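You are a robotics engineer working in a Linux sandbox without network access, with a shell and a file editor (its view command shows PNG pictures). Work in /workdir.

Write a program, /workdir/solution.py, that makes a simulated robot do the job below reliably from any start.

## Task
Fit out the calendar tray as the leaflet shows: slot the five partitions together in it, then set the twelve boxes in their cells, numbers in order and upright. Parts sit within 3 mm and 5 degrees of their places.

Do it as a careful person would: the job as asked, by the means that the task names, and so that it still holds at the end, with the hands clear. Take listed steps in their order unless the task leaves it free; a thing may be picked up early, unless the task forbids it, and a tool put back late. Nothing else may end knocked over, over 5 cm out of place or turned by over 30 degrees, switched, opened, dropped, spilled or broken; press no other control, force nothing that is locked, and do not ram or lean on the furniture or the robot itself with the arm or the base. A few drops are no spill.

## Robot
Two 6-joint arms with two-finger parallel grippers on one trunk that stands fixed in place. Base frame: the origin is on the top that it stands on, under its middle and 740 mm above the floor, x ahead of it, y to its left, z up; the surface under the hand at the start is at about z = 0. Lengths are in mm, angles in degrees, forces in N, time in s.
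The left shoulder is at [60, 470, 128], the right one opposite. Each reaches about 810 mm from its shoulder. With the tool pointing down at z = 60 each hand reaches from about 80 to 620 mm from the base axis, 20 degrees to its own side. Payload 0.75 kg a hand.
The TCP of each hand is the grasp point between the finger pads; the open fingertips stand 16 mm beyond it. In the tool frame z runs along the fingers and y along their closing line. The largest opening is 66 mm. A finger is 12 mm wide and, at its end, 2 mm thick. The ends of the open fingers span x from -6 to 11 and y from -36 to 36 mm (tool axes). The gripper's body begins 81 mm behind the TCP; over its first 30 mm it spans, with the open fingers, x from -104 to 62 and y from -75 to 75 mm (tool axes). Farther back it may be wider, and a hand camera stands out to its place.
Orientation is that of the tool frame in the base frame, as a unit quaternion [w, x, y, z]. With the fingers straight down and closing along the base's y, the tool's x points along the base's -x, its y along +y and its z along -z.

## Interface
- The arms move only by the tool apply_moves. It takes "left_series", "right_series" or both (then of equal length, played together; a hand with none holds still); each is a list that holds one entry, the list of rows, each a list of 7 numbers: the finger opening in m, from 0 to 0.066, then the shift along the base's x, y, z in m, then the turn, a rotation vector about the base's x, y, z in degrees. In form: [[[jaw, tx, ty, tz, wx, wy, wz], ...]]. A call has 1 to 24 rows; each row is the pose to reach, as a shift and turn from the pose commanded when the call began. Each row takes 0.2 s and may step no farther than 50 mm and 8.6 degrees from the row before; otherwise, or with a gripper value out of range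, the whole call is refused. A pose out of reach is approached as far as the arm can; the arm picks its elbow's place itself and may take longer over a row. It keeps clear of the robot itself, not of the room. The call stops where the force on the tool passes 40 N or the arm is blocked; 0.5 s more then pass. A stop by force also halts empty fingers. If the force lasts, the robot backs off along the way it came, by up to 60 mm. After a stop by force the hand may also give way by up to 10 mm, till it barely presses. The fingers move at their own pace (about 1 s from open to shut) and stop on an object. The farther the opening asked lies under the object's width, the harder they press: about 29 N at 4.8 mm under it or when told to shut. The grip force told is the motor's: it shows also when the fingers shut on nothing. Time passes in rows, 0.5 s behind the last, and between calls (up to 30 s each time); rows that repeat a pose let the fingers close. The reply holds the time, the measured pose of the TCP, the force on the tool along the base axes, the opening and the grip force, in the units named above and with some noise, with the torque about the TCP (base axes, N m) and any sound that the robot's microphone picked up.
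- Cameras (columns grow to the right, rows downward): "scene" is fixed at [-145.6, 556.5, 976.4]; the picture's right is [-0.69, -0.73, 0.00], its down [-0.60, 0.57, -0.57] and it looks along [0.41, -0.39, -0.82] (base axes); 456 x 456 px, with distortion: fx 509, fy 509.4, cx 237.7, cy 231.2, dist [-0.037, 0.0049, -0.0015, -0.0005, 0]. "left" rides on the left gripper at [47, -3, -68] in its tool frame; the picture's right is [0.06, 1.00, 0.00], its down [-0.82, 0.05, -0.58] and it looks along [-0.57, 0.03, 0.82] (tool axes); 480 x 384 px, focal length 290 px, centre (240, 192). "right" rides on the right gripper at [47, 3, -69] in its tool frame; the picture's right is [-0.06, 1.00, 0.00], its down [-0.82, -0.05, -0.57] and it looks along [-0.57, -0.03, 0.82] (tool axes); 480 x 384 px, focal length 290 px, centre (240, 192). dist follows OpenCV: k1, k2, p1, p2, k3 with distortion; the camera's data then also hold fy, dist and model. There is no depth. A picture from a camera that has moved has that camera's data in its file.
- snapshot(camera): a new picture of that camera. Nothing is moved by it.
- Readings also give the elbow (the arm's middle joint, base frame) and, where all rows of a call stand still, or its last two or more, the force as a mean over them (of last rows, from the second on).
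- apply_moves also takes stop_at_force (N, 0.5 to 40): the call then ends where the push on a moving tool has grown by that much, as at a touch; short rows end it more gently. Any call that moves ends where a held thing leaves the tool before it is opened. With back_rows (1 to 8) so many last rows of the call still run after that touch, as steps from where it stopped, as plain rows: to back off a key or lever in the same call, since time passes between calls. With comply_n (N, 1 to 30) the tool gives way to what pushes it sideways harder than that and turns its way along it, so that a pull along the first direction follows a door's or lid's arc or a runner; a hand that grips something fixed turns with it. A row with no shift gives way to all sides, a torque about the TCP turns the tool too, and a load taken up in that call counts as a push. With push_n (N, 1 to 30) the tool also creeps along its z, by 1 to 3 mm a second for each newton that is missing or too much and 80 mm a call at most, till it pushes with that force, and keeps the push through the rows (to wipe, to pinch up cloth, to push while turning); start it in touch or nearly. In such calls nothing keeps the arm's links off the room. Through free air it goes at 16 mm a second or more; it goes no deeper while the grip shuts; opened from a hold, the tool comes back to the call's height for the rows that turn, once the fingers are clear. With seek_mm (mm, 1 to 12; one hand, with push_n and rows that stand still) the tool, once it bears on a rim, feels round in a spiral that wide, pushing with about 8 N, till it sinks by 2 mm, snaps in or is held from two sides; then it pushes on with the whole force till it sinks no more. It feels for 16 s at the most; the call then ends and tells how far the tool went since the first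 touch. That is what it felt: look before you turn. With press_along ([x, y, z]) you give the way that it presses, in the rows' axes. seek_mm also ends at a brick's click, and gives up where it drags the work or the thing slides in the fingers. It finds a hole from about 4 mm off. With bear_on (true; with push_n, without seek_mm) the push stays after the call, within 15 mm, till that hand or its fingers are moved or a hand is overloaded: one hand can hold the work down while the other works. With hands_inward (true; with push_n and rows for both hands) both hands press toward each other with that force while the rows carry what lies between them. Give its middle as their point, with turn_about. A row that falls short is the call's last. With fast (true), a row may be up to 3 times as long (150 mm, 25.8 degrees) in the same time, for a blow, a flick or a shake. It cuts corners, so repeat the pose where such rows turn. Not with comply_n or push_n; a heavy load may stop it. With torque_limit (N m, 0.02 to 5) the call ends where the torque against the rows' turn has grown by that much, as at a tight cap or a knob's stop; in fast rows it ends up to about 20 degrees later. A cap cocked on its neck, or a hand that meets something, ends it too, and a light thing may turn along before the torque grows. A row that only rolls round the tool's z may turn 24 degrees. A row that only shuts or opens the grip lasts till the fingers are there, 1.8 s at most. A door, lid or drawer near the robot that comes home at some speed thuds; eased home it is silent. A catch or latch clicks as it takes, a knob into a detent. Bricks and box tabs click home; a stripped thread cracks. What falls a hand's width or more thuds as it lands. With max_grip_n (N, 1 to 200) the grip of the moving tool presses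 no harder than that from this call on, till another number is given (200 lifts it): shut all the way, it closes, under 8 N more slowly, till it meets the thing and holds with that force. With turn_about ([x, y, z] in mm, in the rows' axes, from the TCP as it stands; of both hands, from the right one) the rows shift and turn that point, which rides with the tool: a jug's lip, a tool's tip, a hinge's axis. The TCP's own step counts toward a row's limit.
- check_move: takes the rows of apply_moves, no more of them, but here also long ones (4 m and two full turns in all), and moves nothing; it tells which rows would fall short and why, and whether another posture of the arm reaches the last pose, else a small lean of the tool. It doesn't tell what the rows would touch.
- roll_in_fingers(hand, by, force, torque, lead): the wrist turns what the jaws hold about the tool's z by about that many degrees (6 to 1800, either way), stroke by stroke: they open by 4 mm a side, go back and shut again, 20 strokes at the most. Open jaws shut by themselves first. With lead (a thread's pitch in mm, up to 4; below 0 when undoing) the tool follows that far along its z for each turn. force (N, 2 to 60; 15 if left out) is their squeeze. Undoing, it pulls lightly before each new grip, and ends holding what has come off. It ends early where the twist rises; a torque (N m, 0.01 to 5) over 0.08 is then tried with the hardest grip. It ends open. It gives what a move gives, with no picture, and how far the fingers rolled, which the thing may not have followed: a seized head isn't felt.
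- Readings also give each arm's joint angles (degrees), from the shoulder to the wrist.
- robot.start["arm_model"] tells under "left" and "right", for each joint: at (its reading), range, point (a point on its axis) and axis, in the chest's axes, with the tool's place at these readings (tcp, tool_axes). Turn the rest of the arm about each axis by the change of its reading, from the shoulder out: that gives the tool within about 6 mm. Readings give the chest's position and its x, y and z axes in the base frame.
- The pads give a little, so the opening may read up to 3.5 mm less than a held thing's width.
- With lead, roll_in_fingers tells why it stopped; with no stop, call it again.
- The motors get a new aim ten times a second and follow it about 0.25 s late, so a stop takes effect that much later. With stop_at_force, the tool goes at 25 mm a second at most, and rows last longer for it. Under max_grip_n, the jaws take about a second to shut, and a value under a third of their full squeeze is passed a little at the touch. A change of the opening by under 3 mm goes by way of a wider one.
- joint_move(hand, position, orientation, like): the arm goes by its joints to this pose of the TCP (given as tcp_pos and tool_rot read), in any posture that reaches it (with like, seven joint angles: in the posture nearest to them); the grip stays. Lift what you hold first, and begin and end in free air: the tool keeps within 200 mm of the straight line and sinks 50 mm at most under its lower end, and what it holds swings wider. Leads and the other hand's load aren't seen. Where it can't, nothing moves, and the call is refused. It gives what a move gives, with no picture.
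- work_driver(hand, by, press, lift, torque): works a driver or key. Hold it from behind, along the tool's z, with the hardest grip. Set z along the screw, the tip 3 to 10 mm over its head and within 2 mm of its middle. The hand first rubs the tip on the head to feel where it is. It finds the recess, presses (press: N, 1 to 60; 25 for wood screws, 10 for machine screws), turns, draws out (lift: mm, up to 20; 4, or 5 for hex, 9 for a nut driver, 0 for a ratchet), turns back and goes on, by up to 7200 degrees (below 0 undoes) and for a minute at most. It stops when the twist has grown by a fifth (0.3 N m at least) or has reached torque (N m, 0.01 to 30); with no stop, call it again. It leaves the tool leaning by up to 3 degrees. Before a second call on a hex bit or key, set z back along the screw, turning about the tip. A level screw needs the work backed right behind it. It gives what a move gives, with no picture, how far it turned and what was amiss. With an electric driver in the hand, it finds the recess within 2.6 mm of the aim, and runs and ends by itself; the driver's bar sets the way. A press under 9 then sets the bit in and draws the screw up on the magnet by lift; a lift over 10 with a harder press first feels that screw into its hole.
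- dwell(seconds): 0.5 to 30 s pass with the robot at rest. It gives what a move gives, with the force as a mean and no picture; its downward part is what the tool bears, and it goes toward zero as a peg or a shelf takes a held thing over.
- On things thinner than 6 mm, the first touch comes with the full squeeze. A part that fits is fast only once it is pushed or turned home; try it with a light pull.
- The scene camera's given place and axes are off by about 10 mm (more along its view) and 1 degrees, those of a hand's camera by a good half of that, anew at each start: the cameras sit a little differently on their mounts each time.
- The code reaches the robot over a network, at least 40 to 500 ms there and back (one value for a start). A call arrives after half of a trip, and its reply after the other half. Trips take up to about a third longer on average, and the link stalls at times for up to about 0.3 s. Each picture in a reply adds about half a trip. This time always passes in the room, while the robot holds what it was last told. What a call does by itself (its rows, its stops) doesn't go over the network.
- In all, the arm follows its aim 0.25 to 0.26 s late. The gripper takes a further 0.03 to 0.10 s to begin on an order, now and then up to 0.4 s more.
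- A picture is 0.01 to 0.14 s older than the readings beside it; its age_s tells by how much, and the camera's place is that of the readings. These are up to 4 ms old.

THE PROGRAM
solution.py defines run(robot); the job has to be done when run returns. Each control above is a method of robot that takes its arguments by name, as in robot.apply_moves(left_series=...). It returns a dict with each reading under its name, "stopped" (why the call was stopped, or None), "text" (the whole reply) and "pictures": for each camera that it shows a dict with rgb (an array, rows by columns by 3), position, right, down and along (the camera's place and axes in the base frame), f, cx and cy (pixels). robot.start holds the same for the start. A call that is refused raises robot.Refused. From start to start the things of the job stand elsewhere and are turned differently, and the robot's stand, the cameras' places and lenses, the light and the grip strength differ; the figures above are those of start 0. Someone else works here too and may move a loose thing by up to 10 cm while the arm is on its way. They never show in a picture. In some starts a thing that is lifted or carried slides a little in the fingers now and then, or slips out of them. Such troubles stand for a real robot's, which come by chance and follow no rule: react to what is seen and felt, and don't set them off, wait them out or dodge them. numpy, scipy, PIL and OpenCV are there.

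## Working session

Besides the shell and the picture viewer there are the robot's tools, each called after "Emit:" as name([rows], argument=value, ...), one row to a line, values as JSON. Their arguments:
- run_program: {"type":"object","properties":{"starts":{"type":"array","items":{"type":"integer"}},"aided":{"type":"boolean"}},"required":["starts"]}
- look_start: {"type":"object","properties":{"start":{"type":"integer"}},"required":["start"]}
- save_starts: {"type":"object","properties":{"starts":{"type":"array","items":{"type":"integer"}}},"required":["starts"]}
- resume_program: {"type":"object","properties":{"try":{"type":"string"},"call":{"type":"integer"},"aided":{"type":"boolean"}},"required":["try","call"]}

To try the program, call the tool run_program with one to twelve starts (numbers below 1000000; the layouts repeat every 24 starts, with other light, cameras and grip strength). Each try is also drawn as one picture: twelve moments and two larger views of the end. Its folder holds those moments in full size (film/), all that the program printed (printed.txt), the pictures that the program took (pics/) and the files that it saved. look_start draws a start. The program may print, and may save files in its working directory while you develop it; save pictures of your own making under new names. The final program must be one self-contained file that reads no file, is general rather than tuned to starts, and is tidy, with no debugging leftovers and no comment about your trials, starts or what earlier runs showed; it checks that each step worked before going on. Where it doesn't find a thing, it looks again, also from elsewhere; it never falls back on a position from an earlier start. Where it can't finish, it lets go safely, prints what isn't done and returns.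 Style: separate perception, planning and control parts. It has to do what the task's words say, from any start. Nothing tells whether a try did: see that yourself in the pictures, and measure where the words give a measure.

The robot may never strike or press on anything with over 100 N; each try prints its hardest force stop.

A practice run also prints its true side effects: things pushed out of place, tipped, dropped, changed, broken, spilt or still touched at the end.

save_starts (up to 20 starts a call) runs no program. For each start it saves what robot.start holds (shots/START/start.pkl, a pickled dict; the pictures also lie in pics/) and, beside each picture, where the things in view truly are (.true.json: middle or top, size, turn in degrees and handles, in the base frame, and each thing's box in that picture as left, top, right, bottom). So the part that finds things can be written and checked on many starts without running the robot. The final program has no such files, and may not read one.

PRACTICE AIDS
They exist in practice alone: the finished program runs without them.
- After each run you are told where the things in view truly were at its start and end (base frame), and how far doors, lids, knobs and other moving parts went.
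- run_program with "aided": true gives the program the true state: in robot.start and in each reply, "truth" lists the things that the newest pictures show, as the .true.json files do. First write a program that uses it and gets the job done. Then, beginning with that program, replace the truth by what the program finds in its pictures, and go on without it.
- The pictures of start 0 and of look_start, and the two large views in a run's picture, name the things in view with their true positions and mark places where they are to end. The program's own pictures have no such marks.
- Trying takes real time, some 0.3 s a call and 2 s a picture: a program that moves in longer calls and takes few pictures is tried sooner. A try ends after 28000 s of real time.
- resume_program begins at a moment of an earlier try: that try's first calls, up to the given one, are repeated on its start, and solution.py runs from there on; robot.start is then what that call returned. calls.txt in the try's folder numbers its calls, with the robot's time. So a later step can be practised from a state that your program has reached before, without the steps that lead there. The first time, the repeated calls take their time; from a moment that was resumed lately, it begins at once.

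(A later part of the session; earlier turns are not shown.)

View /workdir/runs/037_start5029/film.png

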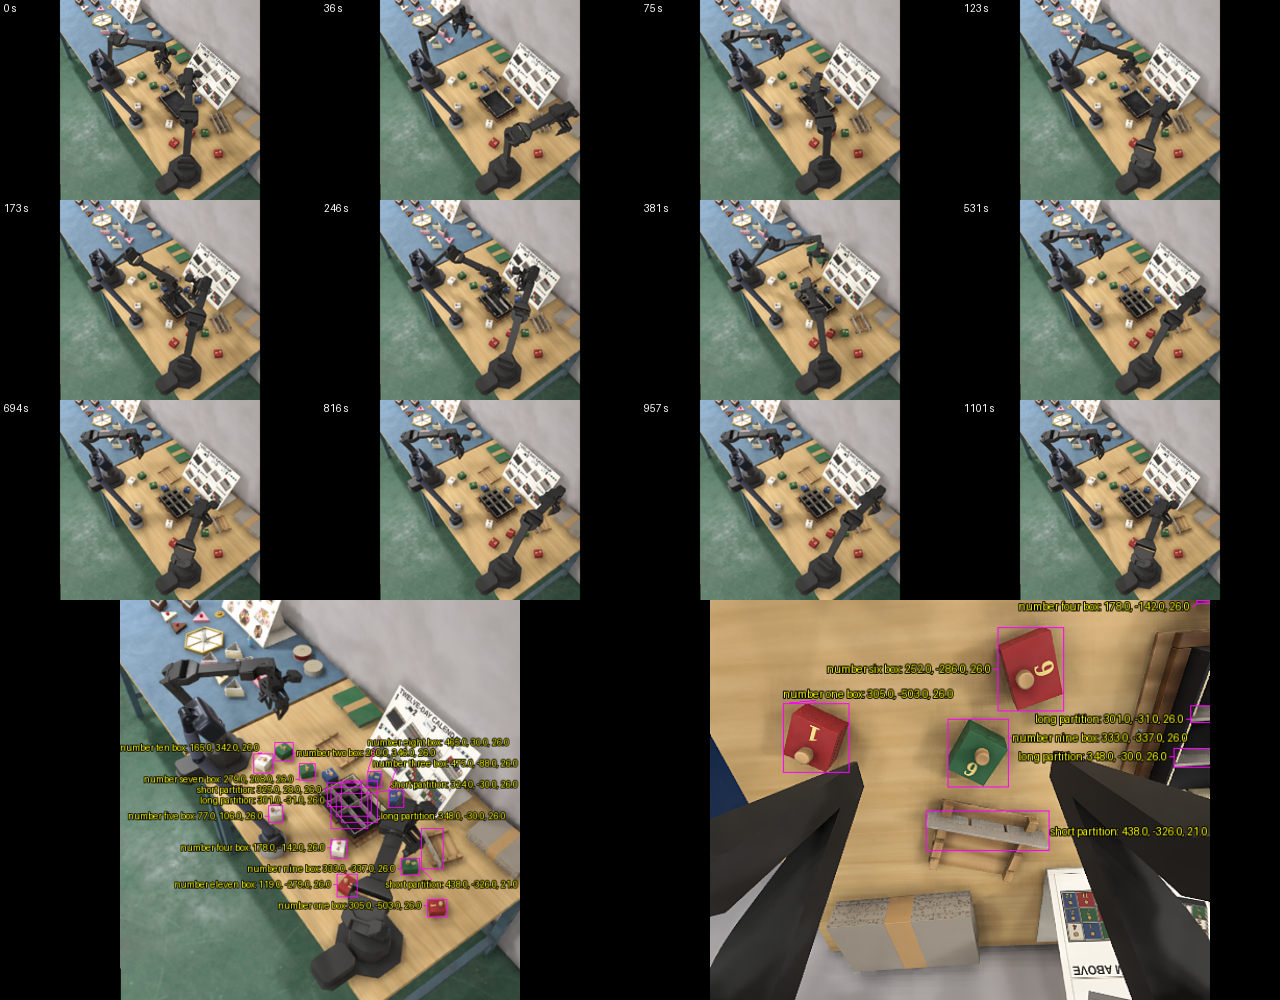

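```bash
cd /workdir && cat src/d_find.py src/e_world.py
```

```text
# =====================================================================================
# Perception: finding the fingers, the tray and the parts
# =====================================================================================

MAP_CORNER, MAP_STEP, MAP_SIZE = np.array([-40.0, -720.0]), 2.0, (380, 720)
LOOKS_LIKE = {GREY: (GREY, WHITE), WHITE: (GREY, WHITE), RED: (RED,), GREEN: (GREEN,), BLUE: (BLUE,)}


class Part(Frame):
    """A partition or a box."""

    def __init__(self, kind, placed):
        super().__init__(placed, kind.shape)
        self.kind, self.seat, self.looks = kind, None, 0
        self.merit = self.agreement = 0.0

    @property
    def is_box(self):
        return self.kind.is_box

    @property
    def middle(self):
        return apply(self.pose, (0, 0, self.kind.size[2] / 2))

    @property
    def has_fallen(self):
        """Whether it is a loose box that doesn't stand upright on the table."""
        return self.is_box and not self.seat and (tilt_of(self.pose) > 8 or self.pose[2, 3] > 7)


def locate_camera(views, nominal):
    """Where a camera sits in the tool's frame, from the open fingers' outline in its views."""
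    blend = dict(views[0].picture, rgb=np.mean([view.rgb for view in views], 0).astype(np.uint8))
    fingers, results = Frame(np.eye(4), finger_shape(WIDEST)), []
    for ahead in range(-18, 19, 6):
        camera = Frame(nudged(nominal, (0, 0, ahead, 0, 0, 0)))
        sights = [(View(blend, camera, np.eye(4)), fingers, [fingers])]
        Fit(sights, [Prior(camera, camera.pose, spread(3.5, 3.5, 3, 0.3, 0.3, 0.3))]).run(45)
        fit = Fit(sights, [Prior(camera, nominal, spread(3.5, 3.5, 7, 0.3, 0.3, 0.3))]).run(4)
        results.append((fit.agreement(fingers)[0], camera.pose))
    return max(results, key=lambda result: result[0])[1]


def table_tint(views):
    """A camera's brightness and colour cast, from the wood in the part of its pictures under it."""
    features = np.concatenate([colour_features(cv2.blur(view.rgb, (3, 3))[:160:4, ::4]).reshape(-1, 3)
                               for view in views])
    woody = np.abs(features[:, 1] - np.percentile(features[:, 1], 65)) < 0.1
    return np.median(features[woody], axis=0) - MATERIALS[WOOD]


def from_above(view, values, height):
    """A picture's values laid out on the map of the table at a height; zero where it doesn't show."""
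    lens = np.array([[view.focal, 0, view.centre[0]], [0, view.focal, view.centre[1]], [0, 0, 1]])
    plane = np.array([[MAP_STEP, 0, MAP_CORNER[0]], [0, MAP_STEP, MAP_CORNER[1]], [0, 0, height], [0, 0, 1]])
    laid = cv2.warpPerspective(np.float32(values * (view.covered == 0)), lens @ inverse(view.camera)[:3] @ plane,
                               MAP_SIZE, flags=cv2.INTER_LINEAR | cv2.WARP_INVERSE_MAP)
    near = np.zeros_like(laid)
    under = np.rint((view.camera[:2, 3] - MAP_CORNER) / MAP_STEP).astype(int)
    cv2.circle(near, under.tolist(), int(1.5 * view.camera[2, 3] / MAP_STEP), 1, -1)
    return laid * near


def footprints(view, colour, heights, closing=1):
    """The map's places over which a colour shows at all these heights."""
    shown = np.isin(view.materials, LOOKS_LIKE[colour])
    disc = cv2.getStructuringElement(cv2.MORPH_ELLIPSE, (closing, closing))
    layers = [cv2.morphologyEx(from_above(view, shown, height), cv2.MORPH_CLOSE, disc) for height in heights]
    return np.uint8(np.min(layers, axis=0) > (0.3 if colour == GREY else 0.7))


def spot_tray(view):
    """The dark rectangle in a view that is most like the tray: its rating and pose."""
    evidence = np.select([view.materials == BLACK, view.materials == WOOD, view.materials == CREAM], [1, -1, 0], 0.2)
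    laid = cv2.resize(from_above(view, evidence, RIM), None, fx=0.5, fy=0.5, interpolation=cv2.INTER_AREA)
    cells = np.moveaxis(np.mgrid[-44:45, -44:45][::-1], 0, -1) * 2 * MAP_STEP
    results = []
    for yaw in range(-180, 0, 6):
        beyond = np.max(np.abs(cells @ rotation((0, 0, yaw))[:2, :2]) - INSIDE / 2 - CARD, axis=-1)
        inside, around = beyond < 0, (beyond > 10) & (beyond < 35)
        pattern = np.float32(inside / inside.sum() - around / around.sum())
        _, rating, _, place = cv2.minMaxLoc(cv2.filter2D(laid, -1, pattern, borderType=cv2.BORDER_CONSTANT))
        results.append((rating, flat_pose(*(MAP_CORNER + (2 * np.array(place) + 0.5) * MAP_STEP), 0, yaw)))
    return max(results, key=lambda result: result[0])


def spot_boxes(view):
    """For each patch of a box's colour and size, the parts that it may be."""
    for colour, closing in itertools.product((RED, GREEN, BLUE, WHITE), (9, 3)):
        patches = footprints(view, colour, (BOX_HEIGHT - 1, BOX_HEIGHT / 2), closing)
        patches = cv2.morphologyEx(patches, cv2.MORPH_OPEN, np.ones((3, 3)))
        for outline in cv2.findContours(patches, cv2.RETR_EXTERNAL, cv2.CHAIN_APPROX_SIMPLE)[0]:
            centre, sides, yaw = cv2.minAreaRect(outline)
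            if 26 < MAP_STEP * min(sides) and MAP_STEP * max(sides) < 72:
                x, y = MAP_CORNER + MAP_STEP * np.array(centre)
                yield [Part(kind, flat_pose(x, y, 0, yaw + turn))
                       for kind in BOXES if kind.colour == colour for turn in (0, 90)]


def spot_partitions(view):
    """For each thin grey line, the partitions that it may be: either kind, from either end."""
    lines = footprints(view, GREY, RACK_FLOOR + np.array([14, 22, 30]))
    lines *= 1 - cv2.dilate(cv2.morphologyEx(lines, cv2.MORPH_OPEN, np.ones((9, 9))), np.ones((5, 5)))
    found = cv2.HoughLinesP(lines, 1, RAD, 40, minLineLength=100 / MAP_STEP, maxLineGap=14 / MAP_STEP)
    points = MAP_CORNER + MAP_STEP * np.argwhere(lines)[:, ::-1]
    ends = MAP_CORNER + MAP_STEP * np.reshape([] if found is None else found, (-1, 2, 2))
    for a, b in sorted(ends, key=lambda pair: -np.linalg.norm(pair[1] - pair[0])):
        direction = unit(b - a)
        along, across = ((points - (a + b) / 2) @ np.c_[direction, direction[::-1] * (1, -1)]).T
        on_line = (np.abs(across) < 7) & (np.abs(along) < 170)
        if on_line.sum() > 40:
            own, points = points[on_line], points[~on_line]
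            centre, direction = own.mean(0), np.linalg.eigh(np.cov(own.T))[1][:, 1]
            first, last = np.percentile((own - centre) @ direction, (0.5, 99.5))
            yaw = math.degrees(math.atan2(direction[1], direction[0]))
            yield [Part(kind, flat_pose(*(centre + direction * middle), RACK_FLOOR, yaw)) for kind in (LONG, SHORT)
                   for middle in (first + kind.size[0] / 2, last - kind.size[0] / 2)]


def seen_materials(view, part, scene):
    """The picture's materials where the model shows the part's body, and its knob; and mm^2 a sample."""
    corners = view.project(apply(part.pose, np.concatenate([solid.corners for solid in part.shape])))[0]
    low, high = corners.min(0).clip(0, 1000).astype(int), corners.max(0).clip(0, 1000).astype(int)
    step = max(1, round(math.sqrt(np.prod(high - low) / 4000)))
    pixels = np.mgrid[low[0]:high[0] + 1:step, low[1]:high[1] + 1:step].reshape(2, -1).T
    pixels = pixels[view.shows(pixels)]
    hits, seen = cast_rays(view, pixels, scene), view.materials[pixels[:, 1], pixels[:, 0]]
    own = hits.body == scene.index(part)
    return (seen[own & (hits.material != WOOD)], seen[own & (hits.material == WOOD)],
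            (step * view.project(part.middle)[1] / view.focal) ** 2)


def rate_part(view, part, scene, fit):
    """The merit is the area that the part explains, as far as its outline and its knob are confirmed."""
    body, knob, sample = seen_materials(view, part, scene)
    part.agreement, outline = fit.agreement(part, view)
    area = sample * (np.isin(body, LOOKS_LIKE[part.kind.colour]).sum() - np.sum(body == WOOD))
    knobbed = np.isin(knob, (WOOD, CREAM)).sum() / max(len(knob), 1) if part.is_box else 1
    part.merit = area * part.agreement ** 2 * min(1, knobbed / 0.9) ** 2 if outline > 15 else 0


def fit_part(view, part, others, leeway):
    """Fits a part that may have been shifted over the table by `leeway` mm, and rates the result."""
    scene = [part, *others]
    along, yaw = (leeway, leeway) if part.is_box else (1.5 * leeway, leeway / 3)
    reach = 2.5 * leeway * view.focal / max(view.project(part.middle)[1], 60)
    transfer = step_transfer(inverse(flat_pose(*part.pose[:3, 3], yaw_of(part.pose))) @ part.pose)
    shifting = transfer @ spread(along, leeway, 2, 0.5, 0.5, yaw) @ transfer.T
    fit = Fit([(view, part, scene)], [Prior(part, part.pose, shifting)])
    rate_part(view, part, scene, fit.run(min(max(reach, 4), 40)))
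    return part


def lookalikes(part):
    """The parts of this one's colour, in the ways that they could stand in its place."""
    if part.is_box:
        return [Part(kind, part.pose @ flat_pose(0, 0, 0, turn))
                for kind in BOXES if kind.colour == part.kind.colour for turn in (0, 90)]
    return [Part(kind, part.pose @ pose((along, 0, 0))) for kind in (LONG, SHORT) for along in (0, -15, 15, -30, 30)]


def turned_round(view, box, others):
    """The box with its knob on the other side, fitted and rated."""
    return fit_part(view, Part(box.kind, box.pose @ flat_pose(0, 0, 0, 180)), others, leeway=0.5)


def identify(view, options, others):
    """The part that explains the picture best, among the options and those near the best of them."""
    rated = []
    for _ in range(2):
        fitted = [fit_part(view, part, others, leeway=4) for part in options]
        rated += fitted + [turned_round(view, part, others) for part in fitted if part.is_box and part.agreement > 0.4]
        best = max(rated, key=lambda part: part.merit)
        if not 0.4 < best.agreement < 0.93:
            break
        options = lookalikes(best)
    return best


def shown_share(view, part):
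    """The share of a part's extent that lies in the picture and beside the fingers."""
    grid = np.mgrid[-0.5:0.5:5j, -0.5:0.5:3j, 0:1:2j].reshape(3, -1).T * part.kind.size
    pixels, depth = view.project(apply(part.pose, grid))
    return np.mean(view.shows(pixels) & (depth > 20))


def overlap(a, b):
    """Whether two standing parts would be in each other's place."""
    outlines = [(part.pose[:2, 3].tolist(), (part.kind.size[:2] + (-8, -8 if part.is_box else 8)).tolist(),
                 yaw_of(part.pose)) for part in (a, b)]
    return cv2.rotatedRectangleIntersection(*outlines)[0] != cv2.INTERSECT_NONE


def foot_heights(part, target):
    """How high the corners of a part's foot stand over its place."""
    foot = rectangle(*np.outer(part.kind.size[:2], (-0.5, 0.5)), 0)
    return apply(inverse(target) @ part.pose, foot)[:, 2]


def has_entered(part, target):
    """Whether a part's whole foot is past the edges on which it could catch."""
    miss = step_between(target, part.pose)
    return (foot_heights(part, target).max() < CARD_HEIGHT - (5 if part.is_box else 3)
            and np.linalg.norm(miss[:2]) < 4 and np.linalg.norm(miss[3:]) < 25)


def sits_at(part, target):
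    miss = step_between(target, part.pose)
    return (np.linalg.norm(miss[:2]) < 2.8 and abs(miss[5]) < 4
            and foot_heights(part, target).max() < (5 if part.is_box else 4) and miss[2] < 3)


def credible(part):
    return part.agreement > 0.55 and part.merit > (600 if part.is_box else 200)


def clearness(view, options):
    """Rates how wholly and from how near a view shows what may be any of these parts."""
    distance = np.linalg.norm(options[0].middle - view.camera[:3, 3])
    return min(shown_share(view, part) for part in options) - distance / 1500


def over_tray(point, tray):
    return np.all(np.abs(apply(inverse(tray.pose), point)[:2]) < INSIDE / 2 + 6 * CARD)


def find_parts(views, known, tray):
    """The parts that the views show standing on the table besides the known ones, each from its best view."""
    sightings = [(view, options) for view in views for options in (*spot_boxes(view), *spot_partitions(view))]
    found = []
    for view, options in sorted(sightings, key=lambda sighting: -clearness(*sighting)):
        if not over_tray(options[-1].middle, tray) and not any(overlap(options[-1], other) for other in known + found):
            part = identify(view, options, [tray, *known, *found])
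            if credible(part) and not any(overlap(part, other) for other in known + found):
                found.append(part)
    return found


# =====================================================================================
# Perception: what is known of the table
# =====================================================================================

class World:
    """The tray, the leaflet, the parts and the hands, as the pictures so far have shown them."""

    def __init__(self, arms):
        self.arms = arms
        self.calibration = Calibration({arm.side: arm.kinematics for arm in arms})
        self.tray, self.leaflet, self.parts, self.racks = self.calibration.tray, None, [], []
        self.last_seen = {}

    def hand(self, arm):
        return self.calibration.hand(arm.side, arm.joints)

    def place_of(self, seat):
        return self.tray.pose @ seat.pose

    def free_seats(self, kinds=KINDS):
        return [seat for seat in SEATS if seat.kind in kinds and all(part.seat is not seat for part in self.parts)]

    def loose(self):
        return [part for part in self.parts if not part.seat]

    def bodies(self):
        return [self.tray, *self.parts]

    def surroundings(self):
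        """The leaflet, the wall behind it, the robot's mast and the arms' bases."""
        posts = [((0, 0), 24, 900), ((0, 0), 42, 100), *((arm.kinematics.shoulder, 60, 160) for arm in self.arms)]
        fixed = [Frame(np.eye(4), [block((at[0] - half, at[0] + half), (at[1] - half, at[1] + half), (0, top), UNKNOWN)
                                   for at, half, top in posts])]
        if self.leaflet:
            foot = flat_pose(*self.leaflet.pose[:2, 3], 0, yaw_of(self.leaflet.pose))
            fixed += [Frame(self.leaflet.pose, [block((-210, 210), (0, 150), (0, 297), UNKNOWN)]),
                      Frame(foot, [block((-900, 900), (205, 500), (0, 900), UNKNOWN)])]
        return fixed

    def bare_spots(self, part):
        """Places before and behind the tray with room for a box."""
        obstacles = Obstacles(self.others(part) + self.surroundings() + self.racks)
        spots = apply(self.tray.pose, [(x, y, 10) for x in range(-200, 201, 25) for y in (-190, -165, -140, 140, 160)])
        return [spot[:2] for spot in spots if obstacles.distance(spot[None]) > 44]

    def view(self, arm, picture):
        """A hand's picture, without what the hands hide."""
        view = View(picture, Frame(self.hand(arm)), arm.mount, arm.tint)
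        view.side, view.joints = arm.side, arm.joints
        view.cover_fingers(arm.opening)
        for other in self.arms:
            if other is not arm and view.project(self.hand(other)[:3, 3])[1] > 150:
                view.cover(self.hand(other), finger_shape(other.opening), 4)
        return view

    def refresh(self, views):
        for view in views:
            view.carrier.pose = self.calibration.hand(view.side, view.joints)

    def fittings(self):
        """The tray and the partitions in it: what the hands are measured against."""
        return [self.tray, *(part for part in self.parts if part.seat and not part.is_box)]

    def calibrate(self, view):
        """Learns from a view of the tray where the hand is; tells whether the view confirmed the tray."""
        fit = Fit([(view, body, self.bodies()) for body in self.fittings()], [self.calibration.expect(view)]).run(45)
        agreement, outline = fit.agreement(self.tray)
        if agreement > 0.7 and outline > 60:
            self.calibration.learn(view, fit)
        self.refresh([view])
        return agreement > 0.7 and outline > 60

    def find_tray(self, views):
        spotted = sorted(((*spot_tray(view), view) for view in views), key=lambda spot: -spot[0])
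        for index, (_, self.tray.pose, view) in enumerate(spotted[:6]):
            if self.calibrate(view):
                for rating, _, other in spotted[index + 1:]:
                    if rating > 0.8:
                        self.calibrate(other)
                return True
        return False

    def find_leaflet(self, views):
        leaflet = Frame(self.tray.pose @ pose((0, 205, 4), rotation((-30, 0, 0))), LEAFLET)
        prior = Prior(leaflet, leaflet.pose, spread(15, 15, 1, 2, 0.2, 3))
        Fit([(view, leaflet, [leaflet, *self.bodies()]) for view in views], [prior]).run(40)
        self.leaflet = leaflet

    def note_racks(self):
        """The racks lie under the partitions as these stand at first."""
        self.racks = [Frame(part.pose, [block(part.kind.size[0] * np.array([-0.4, 0.4]), (-38, 38),
                                              (-RACK_FLOOR, RACK_HEIGHT - RACK_FLOOR), UNKNOWN)])
                      for part in self.parts if not part.is_box]

    def others(self, part):
        return [body for body in self.bodies() if body is not part]

    def refine(self, view, part):
        """Fits a loose part where it is believed to be; tells whether it is there."""
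        for leeway in (3, 7):
            trial = fit_part(view, Part(part.kind, part.pose), self.others(part), leeway)
            if trial.agreement > (0.55 if part.has_fallen else 0.7 if part.is_box else 0.6):
                part.pose = trial.pose
                return True
        return False

    def confirm(self, view, part):
        """Fits a part that is about to be gripped; tells whether it is what, and stands as, it was believed to."""
        believed = part.pose
        if not self.refine(view, part):
            return False
        seen = identify(view, lookalikes(part), self.others(part)) if part.is_box and not part.has_fallen else part
        return seen.kind is part.kind and np.abs(step_between(believed, seen.pose)).max() < 12

    def recognise(self, view, part):
        """Finds out anew what a loose part is and how it stands; if it is gone, what else the view shows."""
        best = fit_part(view, identify(view, lookalikes(part), self.others(part)), self.others(part), leeway=2)
        if best.agreement < 0.7 or not credible(best):
            self.update([view], doubted=part)
            return False
        part.kind, part.shape, part.pose = best.kind, best.shape, best.pose
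        return True

    def forget(self, part, near):
        self.parts.remove(part)
        self.last_seen[part.kind] = np.array([*near[:2], 30])

    def update(self, views, doubted=None):
        """Forgets the loose parts that aren't where the views should show them, and finds those not known."""
        for part in self.loose():
            clear = [view for view in views if clearness(view, [part]) > 0.7]
            if part is doubted or clear and not any(self.refine(view, part) for view in clear):
                self.forget(part, part.middle)
        fixed, found = Obstacles(self.surroundings()), find_parts(views, self.parts, self.tray)
        self.parts += [part for part in found if fixed.distance(part.middle[None]) > 12]

    def evidences(self, views, kind):
        return [Evidence(view, kind.colour, self.bodies() + self.surroundings()) for view in views]

    def add_fallen(self, views, kind, near):
        """The box of this kind that the views show lying near a point; None if they show none."""
        part = identify_fallen(self.evidences(views, kind), kind, near, self.bodies())
        if not credible(part):
            return None
        self.parts.append(part)
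        return part

    def _fit_load(self, arm, views, leeway, swing):
        """Fits the hands to the tray and the load to its hand, in which it may have swung, and slid by `leeway` mm."""
        part, scene = arm.load, self.bodies()
        priors = [self.calibration.expect(view) for view in views]
        held = turned_about(PINCH, (0, swing, 0)) @ inverse(arm.grip)
        part.pose = views[0].carrier.pose @ held
        sliding = (spread(leeway, 0.4, leeway, 0.5 * leeway, 2 * leeway, 2 * leeway) if part.is_box
                   else spread(leeway, 0.3, leeway, 0.5, leeway, 0.3))
        transfer = step_transfer(pose(-PINCH) @ held)
        priors.append(Prior(part, held, transfer @ sliding @ transfer.T, views[0].carrier))
        fit = Fit([(view, body, scene) for view in views for body in (part, *self.fittings())], priors)
        return fit.run(min(8 * leeway, 45))

    def _fit_seated(self, part, views, leeway):
        """Fits the hands to the tray and a part to its place there, over which it may stand by `leeway` mm."""
        priors = [self.calibration.expect(view) for view in views]
        tilts = np.minimum(leeway / (RAD * part.kind.size[1::-1]), 4 if part.is_box else (0.7, 4))
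        priors.append(Prior(part, part.pose, spread(1, 1, leeway, *tilts, 2 if part.is_box else 0.3)))
        sights = [(view, body, self.bodies()) for view in views for body in dict.fromkeys((part, *self.fittings()))]
        return Fit(sights, priors).run(min(8 * leeway, 45))

    def measure_seated(self, part, views):
        """Measures a part that has been let go in the tray; tells whether the views showed it there."""
        last = part.pose
        for part.pose, leeway in ((self.place_of(part.seat), 2), (last, 6)):
            fit = self._fit_seated(part, views, leeway)
            if fit.agreement(part)[0] > 0.65 and fit.confirms(part, self.tray):
                return True
        part.pose = last
        return False

    def track(self, arm, views):
        """Measures the hands and the load, the holding hand's view first; tells whether the views agreed."""
        for leeway, swing in ((3, 0), (7, 0), (7, 15), (7, -15)):
            fit = self._fit_load(arm, views, leeway, swing)
            if fit.confirms(arm.load, self.tray):
                for view in views:
                    self.calibration.learn(view, fit)
                arm.grip = inverse(arm.load.pose) @ self.hand(arm)
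                return True
        arm.load.pose = self.hand(arm) @ inverse(arm.grip)
        return False
```

```bash
cd /workdir && cat dev/hooks.py dev/full.py dev/mk.sh; ls dev; ls runs/037_start5029/pics | grep png | tr '\n' ' '; sed -n 400,460p src/i_job.py
```

```text
import builtins
def show(name,views,fit=None,bodies=()):
    sheet(name+'.png',[draw(v,fit.samples if fit else (),bodies,scale=2) for v in views],min(len(views),2))
ST={'r':None,'stat':Counter()}
def N(): return ST['r'].n
def hook(cls,name):
    def deco(f):
        old=getattr(cls,name); setattr(cls,name,lambda s,*a,**k: f(old,s,*a,**k))
    return deco
@hook(Driver,'_play')
def _(old,s,paths,**kw):
    try: return old(s,paths,**kw)
    finally:
        for a in paths: say(f'   [{N()}] {a.side[0]} at',a.read[:3,3],'miss',difference(a.meant,a.read),'F',np.round(s.robot.last[a.side+'_force']).astype(int),a.opening,*(['rel',step_between(ST['t'],s.world.hand(a)@inverse(a.grip))] if a.load and ST.get('t') is not None else []))
@hook(World,'_fit_load')
def _(old,s,arm,views,leeway,swing):
    g0=arm.grip; f=old(s,arm,views,leeway,swing); p=arm.load
    say(f'  [{N()}] follow',leeway+swing/100,np.array([f.agreement(b,v) for v in views for b in (p,s.tray)]).ravel(),'slid',step_between(inverse(g0),inverse(views[0].carrier.pose)@p.pose),'rel',step_between(ST['t'],p.pose) if ST.get('t') is not None else '')
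    if not f.confirms(p,s.tray) and not swing or ST.get('pics'): show(f'{N()}follow{leeway}',views,f)
    if not f.confirms(p,s.tray): ST['stat']['unsure']+=1
    return f
@hook(World,'refine')
def _(old,s,v,p):
    p0=p.pose; r=old(s,v,p); say(f'  [{N()}] refine',p.kind.name,r,step_between(p0,p.pose))
    if not r or ST.get('pics'): show(f'{N()}refine',[v],None,[p])
    return r
@hook(World,'recognise')
def _(old,s,v,p):
    p0,k=p.pose,p.kind; r=old(s,v,p); say(f'  [{N()}] recognise',k.name,'->',p.kind.name,r,step_between(p0,p.pose))
    if not r or k is not p.kind or ST.get('pics'): show(f'{N()}recognise',[v],None,[p]); ST['stat']['notthere' if not r else 'otherkind' if k is not p.kind else 'pics']+=1
    return r
@hook(World,'update')
def _(old,s,views,doubted=None):
    b=list(s.parts); old(s,views,doubted)
    say(f'  [{N()}] update: gone',[p.kind.name for p in b if p not in s.parts],'new',[(p.kind.name,*np.round(p.pose[:2,3]).astype(int).tolist(),round(yaw_of(p.pose)),round(float(p.agreement),2)) for p in s.parts if p not in b])
@hook(World,'calibrate')
def _(old,s,v):
    r=old(s,v); say('  calibrate',v.side,r); return r
@hook(Job,'pick')
def _(old,s,part,move):
    ST['t']=None; say(f'== [{N()}]',part.kind.name,move.arm.side,'from',part.pose[:2,3],round(yaw_of(part.pose)),'to',move.target[:2,3],'seat' if move.seat else 'table','grip',move.grip.hand[:3,3],'w',move.grip.width,'lean',round(180-tilt_of(part.pose@move.grip.hand)),'tilt',round(tilt_of(part.pose)),'->',round(tilt_of(move.target)))
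    old(s,part,move)
@hook(Job,'place')
def _(old,s,arm,target,seat):
    ST['t']=target; old(s,arm,target,seat); ST['t']=None
@hook(World,'_fit_seated')
def _(old,s,p,views,leeway):
    f=old(s,p,views,leeway); t=s.place_of(p.seat)
    say(f'  [{N()}] seated',p.kind.name,leeway,np.array([f.agreement(b,v) for v in views for b in (p,s.tray)]).ravel(),'rel',step_between(t,p.pose),'sits',sits_at(p,t))
    if not sits_at(p,t) or f.agreement(p)[0]<.65 or not f.confirms(p,s.tray) or ST.get('pics'): show(f'{N()}seated{leeway}',views,f)
    return f
@hook(Job,'press')
def _(old,s,p,t):
    say(f'  [{N()}] PRESS',p.kind.name); ST['stat']['press'+p.kind.name[0]]+=1; old(s,p,t)
@hook(Job,'insert')
def _(old,s,arm,watchers,target,attempt):
    key=('B' if arm.load.is_box else 'P')+str(attempt)
    try: old(s,arm,watchers,target,attempt); ST['stat'][key+'+']+=1
    except Trouble as t: say(f'  [{N()}] INSERT FAILED',t); ST['stat'][key+'-']+=1; raise
@hook(Job,'fill')
def _(old,s,kind):
    try: old(s,kind)
    except Trouble as t: say(f'[{N()}] TROUBLE',kind.name,t); raise
    dump((N(),s),f'ck{16-len(s.world.free_seats())}.pkl')
@hook(Job,'inspect')
def _(old,s,kinds):
    say(f'== [{N()}] INSPECT'); n=N(); old(s,kinds); ST['stat']['insp'+str(N()-n)]+=1
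@hook(Job,'survey')
def _(old,s):
    old(s); say('survey: tray',s.world.tray.pose[:3,3],len(s.world.parts),'parts'); dump((N(),s),'ck_survey.pkl')
def dev_run(robot,body,ck=None):
    r=ST['r']=Spy(robot); t0=time.process_time()
    if ck: r.n,j=undump('/workdir/runs/'+ck,r)
    else: j=Job(r)
    try: body(j)
    except BaseException: say(traceback.format_exc()); print(traceback.format_exc()[-400:])
    finally:
        r.save(); print('free',len(j.world.free_seats()),'calls',r.n,'cpu',round(time.process_time()-t0),dict(sorted(ST['stat'].items())))
def true_of(kind):
    t=ST['r'].truth; NUM='one two three four five six seven eight nine ten eleven twelve'.split()
    if not kind.is_box: return ''
    for x in (t if isinstance(t,list) else []):
        if x['name'].endswith('box') and NUM[BOXES.index(kind)] in x['name'].split(): return (np.round(x['centre']).astype(int).tolist(),x.get('yaw'),x.get('tilt'))
    return 'unseen'
@hook(World,'add_fallen')
def _(old,s,views,kind,near):
    t0=time.process_time(); dump((N(),s,views,kind,near),f'fallen{N()}.pkl')
    p=old(s,views,kind,near); q=p or ST.get('best')
    say(f'  [{N()}] FALLEN',kind.name,'near',near,len(views),'views ->',p is not None,q.middle,'tilt',round(tilt_of(q.pose)),'agree',round(q.agreement,2),'merit',round(q.merit),'true',true_of(kind),'cpu',round(time.process_time()-t0,1))
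    show(f'{N()}fallen',views,None,[q]); return p
_idf=identify_fallen
def identify_fallen(*a):
    ST['best']=p=_idf(*a); return p
@hook(Job,'search')
def _(old,s,kind):
    say(f'  [{N()}] SEARCH',kind.name,s.world.last_seen.get(kind)); ST['stat']['search']+=1; return old(s,kind)
@hook(World,'evidences')
def _(old,s,views,kind):
    e=old(s,views,kind); dump((N(),s,views,kind),f'evid{N()}.pkl'); return e
@hook(Planner,'righting')
def _(old,s,part):
    t0=time.process_time(); m=old(s,part); say(f'  [{N()}] RIGHTING',m is not None,'cpu',round(time.process_time()-t0,1)); return m
@hook(World,'confirm')
def _(old,s,v,p):
    r=old(s,v,p)
    if not r: say(f'  [{N()}] CONFIRM FAILED',p.kind.name); show(f'{N()}confirm',[v],None,[p]); ST['stat']['unconfirmed']+=1
    return r
def body(j):
    try: j.run()
    finally: j.finish()
def run(robot): dev_run(robot,body)
#!/bin/bash
cd /workdir; cat src/*.py dev/wrap.py "$@" > solution.py; python -m pyflakes solution.py 2>/dev/null; python -c "import ast;ast.parse(open('solution.py').read())"
ba.py
base.py
crop.py
ctl0.py
drops.sh
e1.py
e10.py
e11.py
e12.py
e13.py
e14.py
e15.py
e16.py
e2.py
e3.py
e4.py
e5.py
e6.py
e7.py
e8.py
e9.py
ed.py
ends.py
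full.py
hooks.py
ins.py
jd.py
job0.py
job1.py
kin.py
lib.py
mk.sh
mont.py
montage.py
mounts.pkl
off.py
plancheck.py
plot.py
rd.py
scatter.py
shapes0.py
smoke.py
t1.py
t10.py
t11.py
t12.py
t13.py
t14.py
t15.py
t16.py
t17.py
t18.py
t19.py
t2.py
t20.py
t21.py
t22.py
t23.py
t24.py
t25.py
t26.py
t27.py
t28.py
t29.py
t3.py
t30.py
t31.py
t32.py
t33.py
t34.py
t35.py
t36.py
t37.py
t38.py
t39.py
t4.py
t40.py
t41.py
t42.py
t43.py
t44.py
t45.py
t46.py
t47.py
t48.py
t49.py
t5.py
t50.py
t51.py
t6.py
t7.py
t8.py
t9.py
tab.py
truecam.pkl
truth.json
viz.py
wrap.py
000_left.png 000_right.png 000_scene.png 007_left.png 008_right.png 011_left.png 012_right.png 014_left.png 015_right.png 018_left.png 019_right.png 022_left.png 023_right.png 025_left.png 026_right.png 029_left.png 030_right.png 035_left.png 038_left.png 040_left.png 044_left.png 050_right.png 053_right.png 055_right.png 059_right.png 065_left.png 068_left.png 085_left.png 086_right.png 093_left.png 094_right.png 101_left.png 102_right.png 110_left.png 112_left.png 128_left.png 129_right.png 136_left.png 137_right.png 143_left.png 144_right.png 150_left.png 151_right.png 158_left.png 159_right.png 162_right.png 164_right.png 167_right.png 169_right.png 171_right.png 173_right.png 177_right.png 193_right.png 194_left.png 200_right.png 201_left.png 207_right.png 208_left.png 213_right.png 216_right.png 231_right.png 232_left.png 237_right.png 238_left.png 245_right.png 246_left.png 251_right.png 255_right.png 258_right.png 260_right.png 262_right.png 264_right.png 267_right.png 269_right.png 271_right.png 273_right.png 275_right.png 277_right.png 279_right.png 281_right.png 284_right.png 286_right.png 288_right.png 290_right.png 292_right.png 294_right.png 296_right.png 298_right.png 300_right.png 303_right.png 305_right.png 307_right.png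 309_right.png 311_right.png 313_right.png 315_right.png 317_right.png 319_right.png 322_right.png 324_right.png 326_right.png 328_right.png 330_right.png 332_right.png 334_right.png 336_right.png 338_right.png 340_right.png 343_right.png 345_right.png 347_right.png 349_right.png 351_right.png 353_right.png 355_right.png 357_right.png 359_right.png 364_left.png 367_right.png 369_right.png 371_right.png 373_right.png 375_right.png 377_right.png 379_right.png 382_right.png 384_right.png 386_right.png 388_right.png 390_right.png 392_right.png 394_right.png 396_right.png 398_right.png 400_right.png 402_right.png 405_right.png 407_right.png 409_right.png 411_right.png 413_right.png 415_right.png 417_right.png 419_right.png 421_right.png 423_right.png 425_right.png 427_right.png 430_right.png 432_right.png 434_right.png 436_right.png 438_right.png 440_right.png 442_right.png 444_right.png 446_right.png 448_right.png 450_right.png 452_right.png 454_right.png 457_right.png 459_right.png 461_right.png 463_right.png 465_right.png 467_right.png 471_left.png 474_right.png 477_right.png 479_right.png 481_right.png 483_right.png 485_right.png 487_right.png 489_right.png 491_right.png 493_right.png 495_right.png 497_right.png 499_right.png 501_right.png 503_right.png 506_right.png 508_right.png 510_right.png 512_right.png 514_right.png 516_right.png 518_right.png 520_right.png 522_right.png 524_right.png 526_right.png 528_right.png 530_right.png 532_right.png 535_right.png 537_right.png 539_right.png 541_right.png 543_right.png 545_right.png 547_right.png 549_right.png 551_right.png 553_right.png 555_right.png 557_right.png 559_right.png 561_right.png 563_right.png 566_right.png 568_right.png 570_right.png 572_right.png 574_right.png 578_left.png 581_right.png                         self.attempt(kind.name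, self.fill, kind)
                if must_wait and self.world.free_seats([kind]):
                    break
            if self.attempt("inspection", self.inspect, kinds) and not self.world.free_seats(kinds):
                return True
        return not self.world.free_seats(kinds)

    def run(self):
        if self.attempt("survey", self.survey) and self.complete((LONG, SHORT), must_wait=True):
            self.complete(BOXES, must_wait=False)

    def finish(self):
        """Takes the hands away, empty, and says what is left to do."""
        for _ in range(3):
            if self.attempt("withdrawing", self.rest, *self.arms):
                break
        missing = [seat.kind.name for seat in self.world.free_seats()]
        print(f"Not done: {', '.join(missing)}." if missing else "The tray is fitted out.")


def run(robot):
    job = Job(robot)
    try:
        job.run()
    finally:
        job.finish()
```

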